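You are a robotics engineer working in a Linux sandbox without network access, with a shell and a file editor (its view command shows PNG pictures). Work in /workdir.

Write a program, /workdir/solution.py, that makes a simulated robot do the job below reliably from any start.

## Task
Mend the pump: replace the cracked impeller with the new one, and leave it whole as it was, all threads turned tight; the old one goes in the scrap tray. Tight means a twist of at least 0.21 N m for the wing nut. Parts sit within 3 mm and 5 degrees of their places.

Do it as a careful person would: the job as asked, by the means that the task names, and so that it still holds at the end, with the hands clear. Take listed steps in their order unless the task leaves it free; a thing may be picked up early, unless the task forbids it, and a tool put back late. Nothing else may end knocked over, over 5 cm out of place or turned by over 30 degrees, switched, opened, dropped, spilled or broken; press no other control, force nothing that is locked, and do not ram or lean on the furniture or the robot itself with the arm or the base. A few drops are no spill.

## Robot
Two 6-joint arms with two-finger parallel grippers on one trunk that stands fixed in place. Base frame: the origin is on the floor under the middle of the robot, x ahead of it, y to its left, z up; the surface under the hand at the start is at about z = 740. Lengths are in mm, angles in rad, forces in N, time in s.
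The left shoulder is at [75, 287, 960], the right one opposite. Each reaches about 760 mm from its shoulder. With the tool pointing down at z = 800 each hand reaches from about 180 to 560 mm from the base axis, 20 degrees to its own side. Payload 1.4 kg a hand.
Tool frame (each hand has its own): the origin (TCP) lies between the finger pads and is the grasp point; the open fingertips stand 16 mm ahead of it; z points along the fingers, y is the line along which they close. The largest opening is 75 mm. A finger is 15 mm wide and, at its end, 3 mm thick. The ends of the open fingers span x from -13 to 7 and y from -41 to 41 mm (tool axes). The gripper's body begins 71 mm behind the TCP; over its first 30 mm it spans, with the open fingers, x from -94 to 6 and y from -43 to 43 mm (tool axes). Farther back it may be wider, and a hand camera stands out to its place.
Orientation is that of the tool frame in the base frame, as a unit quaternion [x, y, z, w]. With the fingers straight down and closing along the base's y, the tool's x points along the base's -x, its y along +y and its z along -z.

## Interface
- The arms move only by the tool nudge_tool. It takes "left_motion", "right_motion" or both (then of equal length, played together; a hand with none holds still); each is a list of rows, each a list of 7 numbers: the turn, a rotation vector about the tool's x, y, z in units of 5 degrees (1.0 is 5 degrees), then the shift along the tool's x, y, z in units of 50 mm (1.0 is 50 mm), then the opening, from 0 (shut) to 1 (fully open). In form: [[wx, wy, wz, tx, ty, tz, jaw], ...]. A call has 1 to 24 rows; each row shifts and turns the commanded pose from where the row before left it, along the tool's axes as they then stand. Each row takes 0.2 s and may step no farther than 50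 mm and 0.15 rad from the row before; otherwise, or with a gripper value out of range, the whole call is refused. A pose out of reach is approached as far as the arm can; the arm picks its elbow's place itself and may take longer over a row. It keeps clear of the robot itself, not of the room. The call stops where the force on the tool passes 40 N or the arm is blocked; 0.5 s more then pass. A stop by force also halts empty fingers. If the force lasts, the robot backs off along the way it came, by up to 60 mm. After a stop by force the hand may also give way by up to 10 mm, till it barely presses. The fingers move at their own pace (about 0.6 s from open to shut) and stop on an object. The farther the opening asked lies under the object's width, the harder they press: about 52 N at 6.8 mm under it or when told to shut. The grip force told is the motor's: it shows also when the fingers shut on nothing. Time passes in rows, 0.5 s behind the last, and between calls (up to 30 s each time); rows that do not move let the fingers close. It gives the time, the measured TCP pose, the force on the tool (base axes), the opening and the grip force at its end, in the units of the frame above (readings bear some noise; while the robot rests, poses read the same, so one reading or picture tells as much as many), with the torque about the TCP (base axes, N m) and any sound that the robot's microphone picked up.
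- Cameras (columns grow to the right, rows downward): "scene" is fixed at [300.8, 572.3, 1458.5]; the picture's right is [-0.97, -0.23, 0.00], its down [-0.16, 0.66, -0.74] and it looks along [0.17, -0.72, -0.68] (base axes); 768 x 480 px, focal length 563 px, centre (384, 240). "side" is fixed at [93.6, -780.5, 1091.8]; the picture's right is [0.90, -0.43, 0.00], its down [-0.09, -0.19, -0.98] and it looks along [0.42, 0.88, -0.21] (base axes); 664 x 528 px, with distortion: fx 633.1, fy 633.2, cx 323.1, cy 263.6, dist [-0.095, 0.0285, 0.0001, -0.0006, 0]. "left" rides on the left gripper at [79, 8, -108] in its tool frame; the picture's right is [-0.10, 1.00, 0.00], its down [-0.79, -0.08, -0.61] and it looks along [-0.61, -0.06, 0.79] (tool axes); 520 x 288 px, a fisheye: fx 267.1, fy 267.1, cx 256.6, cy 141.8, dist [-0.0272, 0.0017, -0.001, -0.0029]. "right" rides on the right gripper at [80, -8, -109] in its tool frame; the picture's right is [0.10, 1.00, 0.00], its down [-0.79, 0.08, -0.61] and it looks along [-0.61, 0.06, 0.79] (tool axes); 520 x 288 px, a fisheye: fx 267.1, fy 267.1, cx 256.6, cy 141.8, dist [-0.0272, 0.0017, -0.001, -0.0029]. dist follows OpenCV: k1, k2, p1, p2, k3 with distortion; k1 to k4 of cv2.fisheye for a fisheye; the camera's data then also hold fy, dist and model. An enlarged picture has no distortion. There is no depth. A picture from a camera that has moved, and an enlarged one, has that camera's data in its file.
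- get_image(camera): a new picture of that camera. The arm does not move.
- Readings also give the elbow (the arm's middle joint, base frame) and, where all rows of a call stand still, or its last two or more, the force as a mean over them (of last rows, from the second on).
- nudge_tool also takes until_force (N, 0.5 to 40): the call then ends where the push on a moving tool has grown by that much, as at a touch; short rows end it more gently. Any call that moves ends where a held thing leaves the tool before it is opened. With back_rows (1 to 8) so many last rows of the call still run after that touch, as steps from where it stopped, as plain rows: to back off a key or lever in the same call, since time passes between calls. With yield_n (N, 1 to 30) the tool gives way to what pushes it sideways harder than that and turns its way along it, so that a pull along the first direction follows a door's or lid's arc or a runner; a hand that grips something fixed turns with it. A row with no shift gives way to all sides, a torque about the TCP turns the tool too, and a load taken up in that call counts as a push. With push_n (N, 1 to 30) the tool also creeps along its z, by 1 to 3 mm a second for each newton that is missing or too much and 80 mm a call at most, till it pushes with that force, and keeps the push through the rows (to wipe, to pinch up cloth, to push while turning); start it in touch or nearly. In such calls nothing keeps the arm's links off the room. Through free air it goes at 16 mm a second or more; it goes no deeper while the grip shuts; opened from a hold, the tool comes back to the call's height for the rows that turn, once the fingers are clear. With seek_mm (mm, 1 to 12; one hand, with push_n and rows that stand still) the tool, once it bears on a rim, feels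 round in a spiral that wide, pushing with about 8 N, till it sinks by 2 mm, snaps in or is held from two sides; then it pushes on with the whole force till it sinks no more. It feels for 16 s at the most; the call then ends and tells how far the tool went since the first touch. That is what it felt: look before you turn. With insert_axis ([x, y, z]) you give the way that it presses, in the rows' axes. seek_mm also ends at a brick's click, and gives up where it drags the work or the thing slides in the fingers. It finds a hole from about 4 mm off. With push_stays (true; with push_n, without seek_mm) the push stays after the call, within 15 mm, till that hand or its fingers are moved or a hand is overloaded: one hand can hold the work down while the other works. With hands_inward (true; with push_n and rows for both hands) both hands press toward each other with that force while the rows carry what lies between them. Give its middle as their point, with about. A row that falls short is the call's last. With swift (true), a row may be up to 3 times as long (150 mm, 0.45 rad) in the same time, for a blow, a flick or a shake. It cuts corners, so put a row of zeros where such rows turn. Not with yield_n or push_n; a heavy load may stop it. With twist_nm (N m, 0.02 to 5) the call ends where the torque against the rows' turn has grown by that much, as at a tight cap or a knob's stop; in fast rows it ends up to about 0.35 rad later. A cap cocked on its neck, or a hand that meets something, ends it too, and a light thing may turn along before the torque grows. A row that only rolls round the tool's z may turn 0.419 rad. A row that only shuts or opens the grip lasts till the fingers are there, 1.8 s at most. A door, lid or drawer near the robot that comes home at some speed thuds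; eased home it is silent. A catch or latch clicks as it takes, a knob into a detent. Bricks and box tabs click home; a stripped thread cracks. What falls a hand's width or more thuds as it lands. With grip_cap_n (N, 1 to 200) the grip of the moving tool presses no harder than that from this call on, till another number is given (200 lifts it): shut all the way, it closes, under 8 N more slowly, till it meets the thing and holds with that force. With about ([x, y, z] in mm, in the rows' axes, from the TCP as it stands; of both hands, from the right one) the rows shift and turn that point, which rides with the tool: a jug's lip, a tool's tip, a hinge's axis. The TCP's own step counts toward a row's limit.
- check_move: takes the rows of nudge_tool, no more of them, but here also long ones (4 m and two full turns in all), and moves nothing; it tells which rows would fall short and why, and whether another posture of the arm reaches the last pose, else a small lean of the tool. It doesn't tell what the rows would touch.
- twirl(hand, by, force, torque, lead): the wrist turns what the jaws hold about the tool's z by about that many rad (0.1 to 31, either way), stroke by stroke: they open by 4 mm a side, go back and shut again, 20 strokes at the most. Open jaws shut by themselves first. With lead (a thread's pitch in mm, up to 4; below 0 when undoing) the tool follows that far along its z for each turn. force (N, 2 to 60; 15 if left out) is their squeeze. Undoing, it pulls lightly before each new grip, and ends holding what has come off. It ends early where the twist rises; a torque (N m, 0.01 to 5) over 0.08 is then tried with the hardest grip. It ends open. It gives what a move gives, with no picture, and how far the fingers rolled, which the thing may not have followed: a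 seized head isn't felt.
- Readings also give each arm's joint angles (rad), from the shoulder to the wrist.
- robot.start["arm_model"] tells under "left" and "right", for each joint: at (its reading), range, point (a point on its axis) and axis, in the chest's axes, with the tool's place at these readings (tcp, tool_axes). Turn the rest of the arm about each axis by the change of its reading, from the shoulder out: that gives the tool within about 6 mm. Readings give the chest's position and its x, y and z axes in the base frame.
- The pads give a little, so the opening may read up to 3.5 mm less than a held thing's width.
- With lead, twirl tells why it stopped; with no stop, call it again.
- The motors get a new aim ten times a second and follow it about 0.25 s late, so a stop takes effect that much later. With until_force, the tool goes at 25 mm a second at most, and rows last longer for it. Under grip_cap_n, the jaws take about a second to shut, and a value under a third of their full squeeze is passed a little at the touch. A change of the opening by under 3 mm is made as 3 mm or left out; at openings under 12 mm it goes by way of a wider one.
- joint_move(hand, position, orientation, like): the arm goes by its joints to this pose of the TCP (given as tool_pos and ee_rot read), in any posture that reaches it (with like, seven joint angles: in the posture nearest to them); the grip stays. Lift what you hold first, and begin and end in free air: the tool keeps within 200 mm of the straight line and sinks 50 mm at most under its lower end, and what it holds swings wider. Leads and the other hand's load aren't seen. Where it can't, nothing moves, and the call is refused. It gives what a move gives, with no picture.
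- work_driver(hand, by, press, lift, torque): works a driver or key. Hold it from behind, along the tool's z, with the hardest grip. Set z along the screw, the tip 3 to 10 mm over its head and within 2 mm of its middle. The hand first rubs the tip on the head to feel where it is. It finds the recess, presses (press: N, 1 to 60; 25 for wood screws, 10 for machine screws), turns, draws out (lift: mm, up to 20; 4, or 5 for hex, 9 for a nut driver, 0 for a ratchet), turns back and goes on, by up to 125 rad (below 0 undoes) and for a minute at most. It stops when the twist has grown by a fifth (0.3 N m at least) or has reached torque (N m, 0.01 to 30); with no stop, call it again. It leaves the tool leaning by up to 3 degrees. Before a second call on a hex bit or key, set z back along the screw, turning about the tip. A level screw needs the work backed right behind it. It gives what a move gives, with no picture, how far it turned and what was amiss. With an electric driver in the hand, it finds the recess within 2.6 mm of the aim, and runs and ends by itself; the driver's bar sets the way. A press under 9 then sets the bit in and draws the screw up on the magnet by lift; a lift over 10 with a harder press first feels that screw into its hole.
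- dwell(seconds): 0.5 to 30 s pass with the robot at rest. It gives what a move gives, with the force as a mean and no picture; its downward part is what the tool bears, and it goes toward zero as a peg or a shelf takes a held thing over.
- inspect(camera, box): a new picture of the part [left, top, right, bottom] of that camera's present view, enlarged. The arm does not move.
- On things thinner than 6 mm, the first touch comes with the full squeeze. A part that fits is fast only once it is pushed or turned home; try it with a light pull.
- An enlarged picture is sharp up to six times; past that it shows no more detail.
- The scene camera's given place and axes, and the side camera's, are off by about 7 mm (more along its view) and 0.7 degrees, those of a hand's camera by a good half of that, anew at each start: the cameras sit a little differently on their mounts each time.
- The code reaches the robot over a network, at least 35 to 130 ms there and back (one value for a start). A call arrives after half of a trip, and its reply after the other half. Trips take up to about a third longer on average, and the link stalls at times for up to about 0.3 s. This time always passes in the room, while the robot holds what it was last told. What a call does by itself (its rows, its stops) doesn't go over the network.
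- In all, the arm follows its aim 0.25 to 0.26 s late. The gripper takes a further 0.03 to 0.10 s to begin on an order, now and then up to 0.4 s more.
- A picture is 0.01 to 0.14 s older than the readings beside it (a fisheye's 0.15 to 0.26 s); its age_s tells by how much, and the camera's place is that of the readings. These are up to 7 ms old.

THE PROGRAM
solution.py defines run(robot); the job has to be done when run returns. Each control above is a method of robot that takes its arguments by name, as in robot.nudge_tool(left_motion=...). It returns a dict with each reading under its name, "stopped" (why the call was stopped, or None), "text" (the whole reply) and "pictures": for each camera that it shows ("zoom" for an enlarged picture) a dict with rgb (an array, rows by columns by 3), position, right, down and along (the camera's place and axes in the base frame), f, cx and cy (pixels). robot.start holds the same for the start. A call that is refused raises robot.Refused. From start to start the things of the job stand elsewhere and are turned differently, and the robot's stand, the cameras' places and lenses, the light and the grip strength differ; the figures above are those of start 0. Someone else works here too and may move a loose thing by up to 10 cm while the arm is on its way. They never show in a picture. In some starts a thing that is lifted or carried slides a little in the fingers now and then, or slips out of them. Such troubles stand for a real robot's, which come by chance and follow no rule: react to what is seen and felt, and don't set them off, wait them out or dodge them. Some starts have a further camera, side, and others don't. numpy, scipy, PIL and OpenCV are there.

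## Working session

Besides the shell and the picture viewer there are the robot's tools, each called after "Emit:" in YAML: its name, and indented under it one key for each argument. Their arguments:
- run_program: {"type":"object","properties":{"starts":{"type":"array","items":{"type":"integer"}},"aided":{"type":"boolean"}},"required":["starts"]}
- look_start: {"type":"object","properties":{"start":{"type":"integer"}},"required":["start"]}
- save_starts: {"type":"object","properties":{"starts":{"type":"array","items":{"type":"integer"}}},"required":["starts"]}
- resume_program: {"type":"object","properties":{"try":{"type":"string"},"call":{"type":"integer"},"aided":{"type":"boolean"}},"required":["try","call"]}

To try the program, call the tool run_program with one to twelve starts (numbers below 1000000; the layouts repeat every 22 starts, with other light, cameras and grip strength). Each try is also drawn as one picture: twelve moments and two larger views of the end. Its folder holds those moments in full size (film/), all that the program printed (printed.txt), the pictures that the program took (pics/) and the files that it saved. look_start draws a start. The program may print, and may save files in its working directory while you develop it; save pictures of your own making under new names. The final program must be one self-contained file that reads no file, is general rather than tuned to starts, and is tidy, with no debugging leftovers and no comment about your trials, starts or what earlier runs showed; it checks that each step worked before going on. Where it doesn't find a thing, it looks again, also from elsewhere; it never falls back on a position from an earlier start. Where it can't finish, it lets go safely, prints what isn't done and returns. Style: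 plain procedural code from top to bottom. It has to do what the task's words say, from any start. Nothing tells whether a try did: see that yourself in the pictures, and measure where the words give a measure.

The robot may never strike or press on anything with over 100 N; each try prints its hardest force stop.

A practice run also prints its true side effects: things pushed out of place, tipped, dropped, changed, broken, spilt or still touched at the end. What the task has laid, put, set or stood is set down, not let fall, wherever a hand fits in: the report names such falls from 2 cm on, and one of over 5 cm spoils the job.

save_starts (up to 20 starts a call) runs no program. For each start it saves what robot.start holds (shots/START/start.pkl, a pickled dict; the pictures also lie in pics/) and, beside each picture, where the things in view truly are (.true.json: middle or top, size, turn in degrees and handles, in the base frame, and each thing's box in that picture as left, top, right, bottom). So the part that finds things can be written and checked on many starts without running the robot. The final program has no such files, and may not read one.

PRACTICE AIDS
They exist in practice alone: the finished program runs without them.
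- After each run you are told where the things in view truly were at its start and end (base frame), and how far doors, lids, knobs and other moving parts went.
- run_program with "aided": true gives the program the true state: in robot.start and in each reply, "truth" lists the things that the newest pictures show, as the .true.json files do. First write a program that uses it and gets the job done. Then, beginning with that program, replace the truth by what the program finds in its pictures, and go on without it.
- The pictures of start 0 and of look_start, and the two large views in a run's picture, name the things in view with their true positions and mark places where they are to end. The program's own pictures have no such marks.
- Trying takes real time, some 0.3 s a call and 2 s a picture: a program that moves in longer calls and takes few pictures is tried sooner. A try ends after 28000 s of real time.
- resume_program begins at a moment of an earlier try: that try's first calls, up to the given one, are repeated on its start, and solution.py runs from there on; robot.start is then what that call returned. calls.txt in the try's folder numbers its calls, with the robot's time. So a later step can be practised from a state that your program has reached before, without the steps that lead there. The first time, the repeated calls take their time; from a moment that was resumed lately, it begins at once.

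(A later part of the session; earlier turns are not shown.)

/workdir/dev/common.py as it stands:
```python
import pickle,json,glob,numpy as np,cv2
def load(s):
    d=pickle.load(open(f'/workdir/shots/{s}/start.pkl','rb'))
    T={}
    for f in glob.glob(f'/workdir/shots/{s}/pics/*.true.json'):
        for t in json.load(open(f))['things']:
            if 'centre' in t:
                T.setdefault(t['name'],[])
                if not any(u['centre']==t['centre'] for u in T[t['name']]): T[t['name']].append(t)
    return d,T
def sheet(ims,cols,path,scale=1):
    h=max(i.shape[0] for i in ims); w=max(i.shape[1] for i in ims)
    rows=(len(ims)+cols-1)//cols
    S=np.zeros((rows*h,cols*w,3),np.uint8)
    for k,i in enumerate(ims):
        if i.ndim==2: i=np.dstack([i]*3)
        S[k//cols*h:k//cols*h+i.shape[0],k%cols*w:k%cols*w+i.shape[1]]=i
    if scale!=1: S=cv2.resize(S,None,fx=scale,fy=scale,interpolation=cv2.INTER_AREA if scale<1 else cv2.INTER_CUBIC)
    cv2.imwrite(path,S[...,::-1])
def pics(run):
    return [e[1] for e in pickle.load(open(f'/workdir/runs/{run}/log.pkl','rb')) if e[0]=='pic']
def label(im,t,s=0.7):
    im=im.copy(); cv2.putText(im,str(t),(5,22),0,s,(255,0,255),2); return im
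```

View /workdir/start0/pics/000_scene.png

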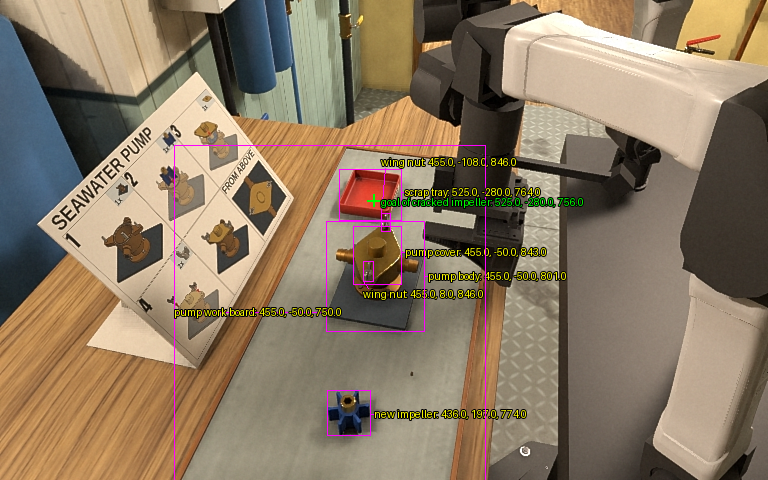

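```bash
cd /workdir; cut -c1-260 runs/007_start0/log.txt | sed 's/  */ /g'; cd dev; python3 -c "
from common import *
d,T=load(0);print(d['arm_model']['right'])
p=pickle.load(open('shape.pkl','rb'))
x=pics('006_start0')[0];print({k:v for k,v in x.items() if k not in('rgb','state','truth')})"
```

```text
2.6 cmd [0. 0. 0. 0. 0. 0.] q [ 2.4 -16.8 3.8 12.2 7.2 4.7] lag [ -2.4 16.8 -3.8 -12.2 -7.2 -4.7] [-3.3, -0.7, 0.2] [-0.03, 0.04, -0.03] 
3.4 cmd [ 2. 6. -6. 4. 3. 3.] q [ 2.4 -9.8 3.8 12.2 7.2 4.7] lag [-0.4 15.8 -9.8 -8.2 -4.2 -1.7] [-2.8, 0.4, -0.1] [-0.05, 0.03, -0.05] 
4.2 cmd [ 4. 12. -12. 8. 6. 6.] q [ 4.4 -4.8 3.8 12.2 8.2 4.7] lag [ -0.4 16.8 -15.8 -4.2 -2.2 1.3] [-3.2, -0.5, -0.7] [-0.04, 0.04, -0.01] 
5.0 cmd [ 6. 18. -18. 12. 9. 9.] q [ 6.4 0.2 1.8 12.2 8.2 4.7] lag [ -0.4 17.8 -19.8 -0.2 0.8 4.3] [-3.1, -1.1, 0.2] [-0.01, 0.01, -0.02] 
5.8 cmd [ 8. 24. -24. 16. 12. 12.] q [ 6.4 4.2 -3.2 12.2 8.2 8.7] lag [ 1.6 19.8 -20.8 3.8 3.8 3.3] [-4.1, -0.3, -1.1] [0.02, -0.02, 0.02] 
6.6 cmd [ 10. 30. -30. 20. 15. 15.] q [ 8.4 18.2 -22.2 19.2 14.2 13.7] lag [ 1.6 11.8 -7.8 0.8 0.8 1.3] [-2.2, -1.0, 0.5] [0.03, -0.01, 0.03] 
7.4 cmd [ 12. 36. -36. 24. 18. 18.] q [ 9.4 18.2 -22.2 19.2 14.2 13.7] lag [ 2.6 17.8 -13.8 4.8 3.8 4.3] [-1.6, -1.2, 0.1] [0.07, 0.01, 0.04] 
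8.2 cmd [ 14. 42. -42. 28. 21. 21.] q [ 9.4 23.2 -22.2 19.2 14.2 15.7] lag [ 4.6 18.8 -19.8 8.8 6.8 5.3] [-3.5, -0.8, -0.2] [0.02, -0.02, 0.07] 
9.0 cmd [ 12. 36. -36. 24. 18. 18.] q [ 9.4 23.2 -22.2 19.2 14.2 13.7] lag [ 2.6 12.8 -13.8 4.8 3.8 4.3] [-3.7, -1.2, 0.1] [0.02, -0.05, 0.03] 
9.8 cmd [ 10. 30. -30. 20. 15. 15.] q [ 6.4 21.2 -22.2 19.2 10.2 13.7] lag [ 3.6 8.8 -7.8 0.8 4.8 1.3] [1.8, 0.7, 0.5] [-0.04, 0.06, -0.03] 
10.6 cmd [ 8. 24. -24. 16. 12. 12.] q [ 6.4 21.2 -24.2 19.2 12.2 13.7] lag [ 1.6 2.8 0.2 -3.2 -0.2 -1.7] [-0.7, -0.9, -0.5] [-0.02, -0.02, -0.04] 
11.5 cmd [ 6. 18. -18. 12. 9. 9.] q [ 8.4 21.2 -18.2 12.2 10.2 11.7] lag [-2.4 -3.2 0.2 -0.2 -1.2 -2.7] [4.5, 1.3, -0.1] [-0.04, 0.05, -0.06] 
12.3 cmd [ 4. 12. -12. 8. 6. 6.] q [ 4.4 21.2 -18.2 12.2 12.2 11.7] lag [-0.4 -9.2 6.2 -4.2 -6.2 -5.7] [-0.3, -0.8, 0.1] [-0.01, -0.04, -0.03] 
13.1 cmd [ 2. 6. -6. 4. 3. 3.] q [ 4.4 21.2 -15.2 8.2 7.2 8.7] lag [ -2.4 -15.2 9.2 -4.2 -4.2 -5.7] [3.0, 1.0, 0.8] [-0.03, -0.01, -0.06] 
13.9 cmd [0. 0. 0. 0. 0. 0.] q [ 4.4 19.2 -15.2 10.2 7.2 6.7] lag [ -4.4 -19.2 15.2 -10.2 -7.2 -6.7] [3.1, 1.5, 0.2] [0.0, -0.02, -0.01] 
14.7 cmd [-2. -6. 6. -4. -3. -3.] q [ 1.4 12.2 -6.2 6.2 3.2 -0.3] lag [ -3.4 -18.2 12.2 -10.2 -6.2 -2.7] [4.3, 1.4, -0.7] [-0.03, 0.03, -0.02] 
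15.5 cmd [ -4. -12. 12. -8. -6. -6.] q [ 1.4 12.2 -6.2 6.2 3.2 -0.3] lag [ -5.4 -24.2 18.2 -14.2 -9.2 -5.7] [3.8, 1.3, 0.1] [-0.01, 0.04, -0.03] 
16.3 cmd [ -6. -18. 18. -12. -9. -9.] q [-0.6 -4.8 12.8 -3.8 1.2 -5.3] lag [ -5.4 -13.2 5.2 -8.2 -10.2 -3.7] [-0.8, -0.1, -0.1] [-0.05, -0.05, 0.01] 
17.1 cmd [ -4. -12. 12. -8. -6. -6.] q [-0.6 -4.8 14.8 -3.8 1.2 -5.3] lag [-3.4 -7.2 -2.8 -4.2 -7.2 -0.7] [1.5, -0.2, 0.9] [-0.06, 0.06, -0.04] 
17.9 cmd [-2. -6. 6. -4. -3. -3.] q [-0.6 -4.8 12.8 -3.8 1.2 -5.3] lag [-1.4 -1.2 -6.8 -0.2 -4.2 2.3] [-1.2, 1.2, -0.8] [-0.01, 0.01, -0.05] 
18.7 cmd [0. 0. 0. 0. 0. 0.] q [ 2.4 -4.8 12.8 -3.8 5.2 -0.3] lag [ -2.4 4.8 -12.8 3.8 -5.2 0.3] [-0.8, 0.0, -0.4] [-0.01, 0.02, 0.04] 
19.5 cmd [ 2. 6. -6. 4. 3. 3.] q [ 1.4 -2.8 5.8 -0.8 3.2 -0.3] lag [ 0.6 8.8 -11.8 4.8 -0.2 3.3] [-3.4, -1.0, -0.2] [0.02, 0.0, 0.02] 
20.3 cmd [ 4. 12. -12. 8. 6. 6.] q [4.4 0.2 1.8 1.2 5.2 1.7] lag [ -0.4 11.8 -13.8 6.8 0.8 4.3] [-6.1, -2.2, -1.7] [0.1, -0.05, 0.06] 
21.1 cmd [ 6. 18. -18. 12. 9. 9.] q [ 2.4 2.2 -3.2 3.2 3.2 2.7] lag [ 3.6 15.8 -14.8 8.8 5.8 6.3] [-3.7, -0.4, -0.6] [0.03, -0.03, 0.03] 
21.9 cmd [ 8. 24. -24. 16. 12. 12.] q [ 4.4 12.2 -15.2 12.2 8.2 9.7] lag [ 3.6 11.8 -8.8 3.8 3.8 2.3] [-4.2, -1.1, -1.9] [0.04, -0.03, 0.02] 
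22.7 cmd [ 10. 30. -30. 20. 15. 15.] q [ 6.4 14.2 -17.2 12.2 8.2 9.7] lag [ 3.6 15.8 -12.8 7.8 6.8 5.3] [-2.8, -1.6, -0.1] [0.02, -0.05, 0.06] 
jointmove
23.5 cmd [0. 0. 0. 0. 0. 0.] q [ -0.6 14.2 -10.2 6.2 1.2 1.7] lag [ 0.6 -14.2 10.2 -6.2 -1.2 -1.7] [3.1, 0.4, -0.2] [-0.05, 0.07, -0.03] 
24.7 cmd [16. 48. 48. 32. 24. 24.] q [ 9.4 32.2 42.8 24.2 15.2 16.7] lag [ 6.6 15.8 5.2 7.8 8.8 7.3] [-1.9, -1.5, 0.9] [0.01, -0.05, 0.06] 
25.9 cmd [0. 0. 0. 0. 0. 0.] q [ 4.4 23.2 10.8 12.2 10.2 6.7] lag [ -4.4 -23.2 -10.8 -12.2 -10.2 -6.7] [0.4, -0.2, -1.6] [-0.05, 0.0, -0.02] 
27.1 cmd [16. 48. 48. 32. 24. 24.] q [ 9.4 33.2 42.8 20.2 14.2 16.7] lag [ 6.6 14.8 5.2 11.8 9.8 7.3] [1.3, 0.8, 2.1] [0.05, 0.01, 0.04] 
28.0 cmd [100. 100. 100. 100. 100. 100.] q [95.4 87.2 92.8 92.2 90.2 93.7] lag [ 4.6 12.8 7.2 7.8 9.8 6.3] [2.6, -0.7, 1.7] [0.04, 0.06, 0.05] 
29.2 cmd [116. 148. 148. 132. 124. 124.] q [109.4 138.2 132.8 129.2 113.2 116.7] lag [ 6.6 9.8 15.2 2.8 10.8 7.3] [2.6, 0.9, 0.4] [0.07, -0.03, 0.03] 
30.4 cmd [100. 100. 100. 100. 100. 100.] q [100.4 117.2 104.8 108.2 104.2 105.7] lag [ -0.4 -17.2 -4.8 -8.2 -4.2 -5.7] [3.2, 1.4, -1.5] [-0.03, 0.08, -0.04] 
31.6 cmd [116. 148. 148. 132. 124. 124.] q [111.4 134.2 139.8 129.2 118.2 114.7] lag [ 4.6 13.8 8.2 2.8 5.8 9.3] [-0.5, -0.8, 0.0] [0.05, -0.01, 0.01] 
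touch
33.6 cmd [ 21.1 -38.3 502.1 -464.5 5.4 20.4] q [ 27.4 -20.8 490.8 -450.8 17.2 25.7] lag [ -6.3 -17.5 11.3 -13.7 -11.8 -5.3] [4.9, 1.5, -0.7] [-0.02, 0.09, 0.0] 
{'until_force': 4}
36.0 cmd [0. 0. 0. 0. 0. 0.] q [ 4.3 80.5 25.7 -104.3 9.8 5.3] lag [ -4.3 -80.5 -25.7 104.3 -9.8 -5.3] [-1.8, -0.4, -0.3] [-0.02, 0.02, 0.01] stopped in row 9 (right hand): the force on the tool changed by as much as was asked; the commanded pose
[380.5, -199.6, 771.2] ["stopped in row 9 (right hand): the force on the tool changed by as much as was asked; the commanded pose now lies on the row's line, as far along as the tool got"]
37.3 cmd [ 4.3 80.5 25.7 -104.3 9.8 5.3] q [ 4.3 80.5 27.7 -106.3 9.8 5.3] lag [ 0. 0. -2. 2. 0. 0.] [0.1, 0.6, -0.3] [-0.02, 0.02, 0.0] 
38.9 cmd [0. 0. 0. 0. 0. 0.] q [ -2.7 15.5 21.7 -22.3 -2.2 -3.7] lag [ 2.7 -15.5 -21.7 22.3 2.2 3.7] [1.0, 1.5, -3.2] [-0.04, -0.07, -0.07] 
40.1 cmd [ 16. -48. -48. 32. 24. 24.] q [ 6.3 -32.5 -27.3 10.7 4.8 12.3] lag [ 9.7 -15.5 -20.7 21.3 19.2 11.7] [-0.2, -0.9, -2.0] [0.05, -0.06, 0.04] 
41.3 cmd [0. 0. 0. 0. 0. 0.] q [ -2.7 -12.5 0.7 -2.3 -7.2 -1.7] lag [ 2.7 12.5 -0.7 2.3 7.2 1.7] [-0.8, 0.3, 2.3] [-0.04, -0.01, -0.02] 
42.5 cmd [ 16. -48. -48. 32. 24. 24.] q [ 8.3 -34.5 -30.3 17.7 4.8 12.3] lag [ 7.7 -13.5 -17.7 14.3 19.2 11.7] [3.4, 0.8, -1.7] [-0.01, 0.05, -0.04] 
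43.8 cmd [0. 0. 0. 0. 0. 0.] q [ -2.7 -13.5 7.7 -7.3 -2.2 0.3] lag [ 2.7 13.5 -7.7 7.3 2.2 -0.3] [-3.3, -1.6, 1.4] [0.03, -0.06, 0.01] 
{'until_force': 8}
46.3 cmd [0. 0. 0. 0. 0. 0.] q [ 1.3 76.5 35.7 -118.3 -4.2 0.3] lag [ -1.3 -76.5 -35.7 118.3 4.2 -0.3] [3.4, 0.6, -0.8] [0.01, 0.06, 0.02] stopped in row 10 (right hand): the force on the tool changed by as much as was asked; the commanded pose n
[380.4, -199.0, 770.8] ["stopped in row 10 (right hand): the force on the tool changed by as much as was asked; the commanded pose now lies on the row's line, as far along as the tool got"]
47.5 cmd [ 1.3 76.5 35.7 -118.3 -4.2 0.3] q [ -0.7 76.5 37.7 -118.3 -4.2 0.3] lag [ 2. 0. -2. 0. 0. 0.] [2.5, 0.6, 1.5] [-0.05, 0.07, -0.04] 
49.1 cmd [0. 0. 0. 0. 0. 0.] q [ -2.7 15.5 16.7 -14.3 -4.2 -1.7] lag [ 2.7 -15.5 -16.7 14.3 4.2 1.7] [-1.0, -0.1, -2.9] [0.03, -0.07, -0.03] 
50.3 cmd [ 16. -48. -48. 32. 24. 24.] q [ 8.3 -31.5 -30.3 17.7 11.8 16.3] lag [ 7.7 -16.5 -17.7 14.3 12.2 7.7] [0.1, -1.1, -2.1] [0.05, -0.04, 0.04] 
51.6 cmd [0. 0. 0. 0. 0. 0.] q [-0.7 -8.5 -6.3 8.7 -0.2 0.3] lag [ 0.7 8.5 6.3 -8.7 0.2 -0.3] [-0.2, 0.2, 2.6] [-0.04, 0.08, -0.06] 
52.8 cmd [ 16. -48. -48. 32. 24. 24.] q [ 6.3 -31.5 -32.3 18.7 11.8 9.3] lag [ 9.7 -16.5 -15.7 13.3 12.2 14.7] [-0.7, 0.2, -2.0] [0.03, -0.03, 0.01] 
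53.9 cmd [0. 0. 0. 0. 0. 0.] q [-4.7 -5.5 -9.3 8.7 -0.2 -3.7] lag [ 4.7 5.5 9.3 -8.7 0.2 3.7] [1.2, 0.1, 1.6] [-0.03, 0.06, -0.03] 
{'push_n': 5}
57.3 cmd [0. 0. 0. 0. 0. 0.] q [ -2.7 104.5 -6.3 -92.3 -0.2 -1.7] lag [ 2.7 -104.5 6.3 92.3 0.2 1.7] [-3.6, -0.3, 5.5] [0.13, 0.04, 0.05] 
[386.8, -198.9, 769.8] []
58.5 cmd [ -2.7 104.5 -6.3 -92.3 -0.2 -1.7] q [ -2.7 104.5 -7.3 -92.3 -0.2 -1.7] lag [0. 0. 1. 0. 0. 0.] [-3.4, -2.0, 5.5] [0.13, 0.05, 0.05] 
60.1 cmd [0. 0. 0. 0. 0. 0.] q [ -2.7 40.5 -6.3 -36.3 -0.2 -1.7] lag [ 2.7 -40.5 6.3 36.3 0.2 1.7] [2.0, 1.6, -0.8] [-0.01, -0.08, 0.01] 
61.3 cmd [ 16. -48. -48. 32. 24. 24.] q [ 15.3 -8.5 -27.3 -10.3 13.8 21.3] lag [ 0.7 -39.5 -20.7 42.3 10.2 2.7] [0.1, -0.6, -2.1] [0.04, 0.0, 0.03] 
62.5 cmd [0. 0. 0. 0. 0. 0.] q [ 1.3 19.5 -6.3 -26.3 2.8 0.3] lag [ -1.3 -19.5 6.3 26.3 -2.8 -0.3] [-2.8, 0.2, 0.4] [0.01, -0.05, -0.04] 
63.7 cmd [ 16. -48. -48. 32. 24. 24.] q [ 8.3 -6.5 -34.3 -5.3 11.8 16.3] lag [ 7.7 -41.5 -13.7 37.3 12.2 7.7] [-0.3, 0.0, -3.1] [0.03, -0.06, 0.05] 
64.9 cmd [0. 0. 0. 0. 0. 0.] q [ 1.3 12.5 -2.3 -26.3 -0.2 2.3] lag [ -1.3 -12.5 2.3 26.3 0.2 -2.3] [0.7, 1.2, 2.3] [-0.07, 0.08, 0.04] 
{'at': [0.43371, 0.09146, 0.0, 1.59733, 1.44234, 1.56085, 0.43371], 'range': [[-2.58309, 3.01942], [-1.53589, 2.05949], [0.0, 0.0], [0.03491, 3.05433], [-1.53589, 1.53589], [0.03491, 3.10669], [-2.05949, 2.05949]], 'point': [[60.0, -300.0, -40.9], [78.1, -291.6, 0.0], [78.1, -291.6, 0.0], [100.0, -281.5, 262.9], [327.2, -176.3, 293.7], [363.7, -159.4, 220.1], [328.1, -175.5, 184.4]], 'axis': [[0.0, 0.0, 1.0], [-0.4202, 0.9074, 0.0], [0.0, 0.0, 0.0], [-0.4202, 0.9074, 0.0], [-0.4202, 0.9074, 0.0], [-0.9074, -0.4202, -0.0105], [0.0054, 0.0134, -0.9999]], 'slides': [False, False, False, False, False, False, False], 'tcp': [284.8, -173.7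, 53.1], 'tool_axes': [[-1.0, 0.0001, -0.0054], [0.0, 0.9999, 0.0134], [0.0054, 0.0134, -0.9999]]}
{'position': array([ 249. , -257.1, 1011.8]), 'right': array([-0.0932,  0.9957,  0.0028]), 'down': array([0.7812, 0.0714, 0.6202]), 'along': array([ 0.6172,  0.06  , -0.7845]), 'f': 679.2, 'cx': 248.9, 'cy': 357.3, 'age_s': 0.195, 'cam': 'right', 'tag': '', 'box': [170, 20, 350, 200]}
```

```bash
cd /workdir/dev; python3 -c "
from common import *
for run in ('003_start0','004_start0'):
  try:
    P=pics(run)
    for i,p in enumerate(P): print(run,i,p['cam'],p['tag'],p['box'],p['rgb'].shape,p['f'])
  except Exception as e: print(e)
" | head -70; ls ../v ../runs/003_start0 ../runs/004_start0
```

```text
[Errno 2] No such file or directory: '/workdir/runs/003_start0/log.pkl'
[Errno 2] No such file or directory: '/workdir/runs/004_start0/log.pkl'
../runs/003_start0:
calls.txt
film
film.png
pics
printed.txt
solution.py

../runs/004_start0:
calls.txt
film
film.png
pics
printed.txt
solution.py

../v:
a.png
b.png
```

```bash
cd /workdir/dev; ls ../runs/003_start0/pics ../runs/004_start0/pics | grep png | tr '\n' ' '; python3 -c "
from common import *
P=pics('005_start0')
for i,p in enumerate(P): print(i,p['cam'],p['tag'],p['box'],round(p['f']),end=' | ')
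"
```

```text
000_left.png 000_right.png 000_scene.png 000_side.png 001_zoom.png 002_zoom.png 003_zoom.png 004_zoom.png 005_zoom.png 006_zoom.png 000_left.png 000_right.png 000_scene.png 000_side.png 042_right.png 043_zoom.png 046_right.png 047_zoom.png 049_right.png 050_zoom.png 0 right  None 267 | 1 right  [0, 0, 520, 288] 121 | 2 right  [116, 0, 404, 288] 372 | 3 right  [200, 50, 320, 170] 1086 | 4 right  None 267 | 5 right  [150, 0, 370, 220] 524 | 6 right  None 267 | 7 right  [150, 0, 370, 220] 524 | 8 right  None 267 | 9 right  [150, 0, 370, 220] 524 | 10 right  None 267 | 11 right  [150, 0, 370, 220] 524 | 12 right  None 267 | 13 right  [150, 0, 370, 220] 524 | 14 right  None 267 | 15 right  [150, 0, 370, 220] 524 | 16 right  None 267 | 17 right  [150, 0, 370, 220] 524 | 18 right  None 267 | 19 right  [150, 0, 370, 220] 524 | 20 right  None 267 | 21 right  [150, 0, 370, 220] 524 | 22 right  None 267 | 23 right  [150, 0, 370, 220] 524 | 24 right  None 267 | 25 right  [150, 0, 370, 220] 524 | 26 right  None 267 | 27 right  [150, 0, 370, 220] 524 | 28 right  None 267 | 29 right  [150, 0, 370, 220] 524 | 30 right  None 267 | 31 right  [150, 0, 370, 220] 524 | 32 right  None 267 | 33 right  [150, 0, 370, 220] 524 | 34 right  None 267 | 35 right  [150, 0, 370, 220] 524 | 36 right  None 267 | 37 right  [150, 0, 370, 220] 524 | 38 right  None 267 | 39 right  [150, 0, 370, 220] 524 | 40 left  None 267 | 41 left  [150, 0, 370, 220] 524 | 42 left  None 267 | 43 left  [150, 0, 370, 220] 524 | 44 left  None 267 | 45 left  [150, 0, 370, 220] 524 | 46 left  None 267 | 47 left  [150, 0, 370, 220] 524 | 48 left  None 267 | 49 left  [150, 0, 370, 220] 524 | 50 left  None 267 | 51 left  [150, 0, 370, 220] 524 | 52 left  None 267 | 53 left  [150, 0, 370, 220] 524 | 54 left  None 267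 | 55 left  [150, 0, 370, 220] 524 | 
```

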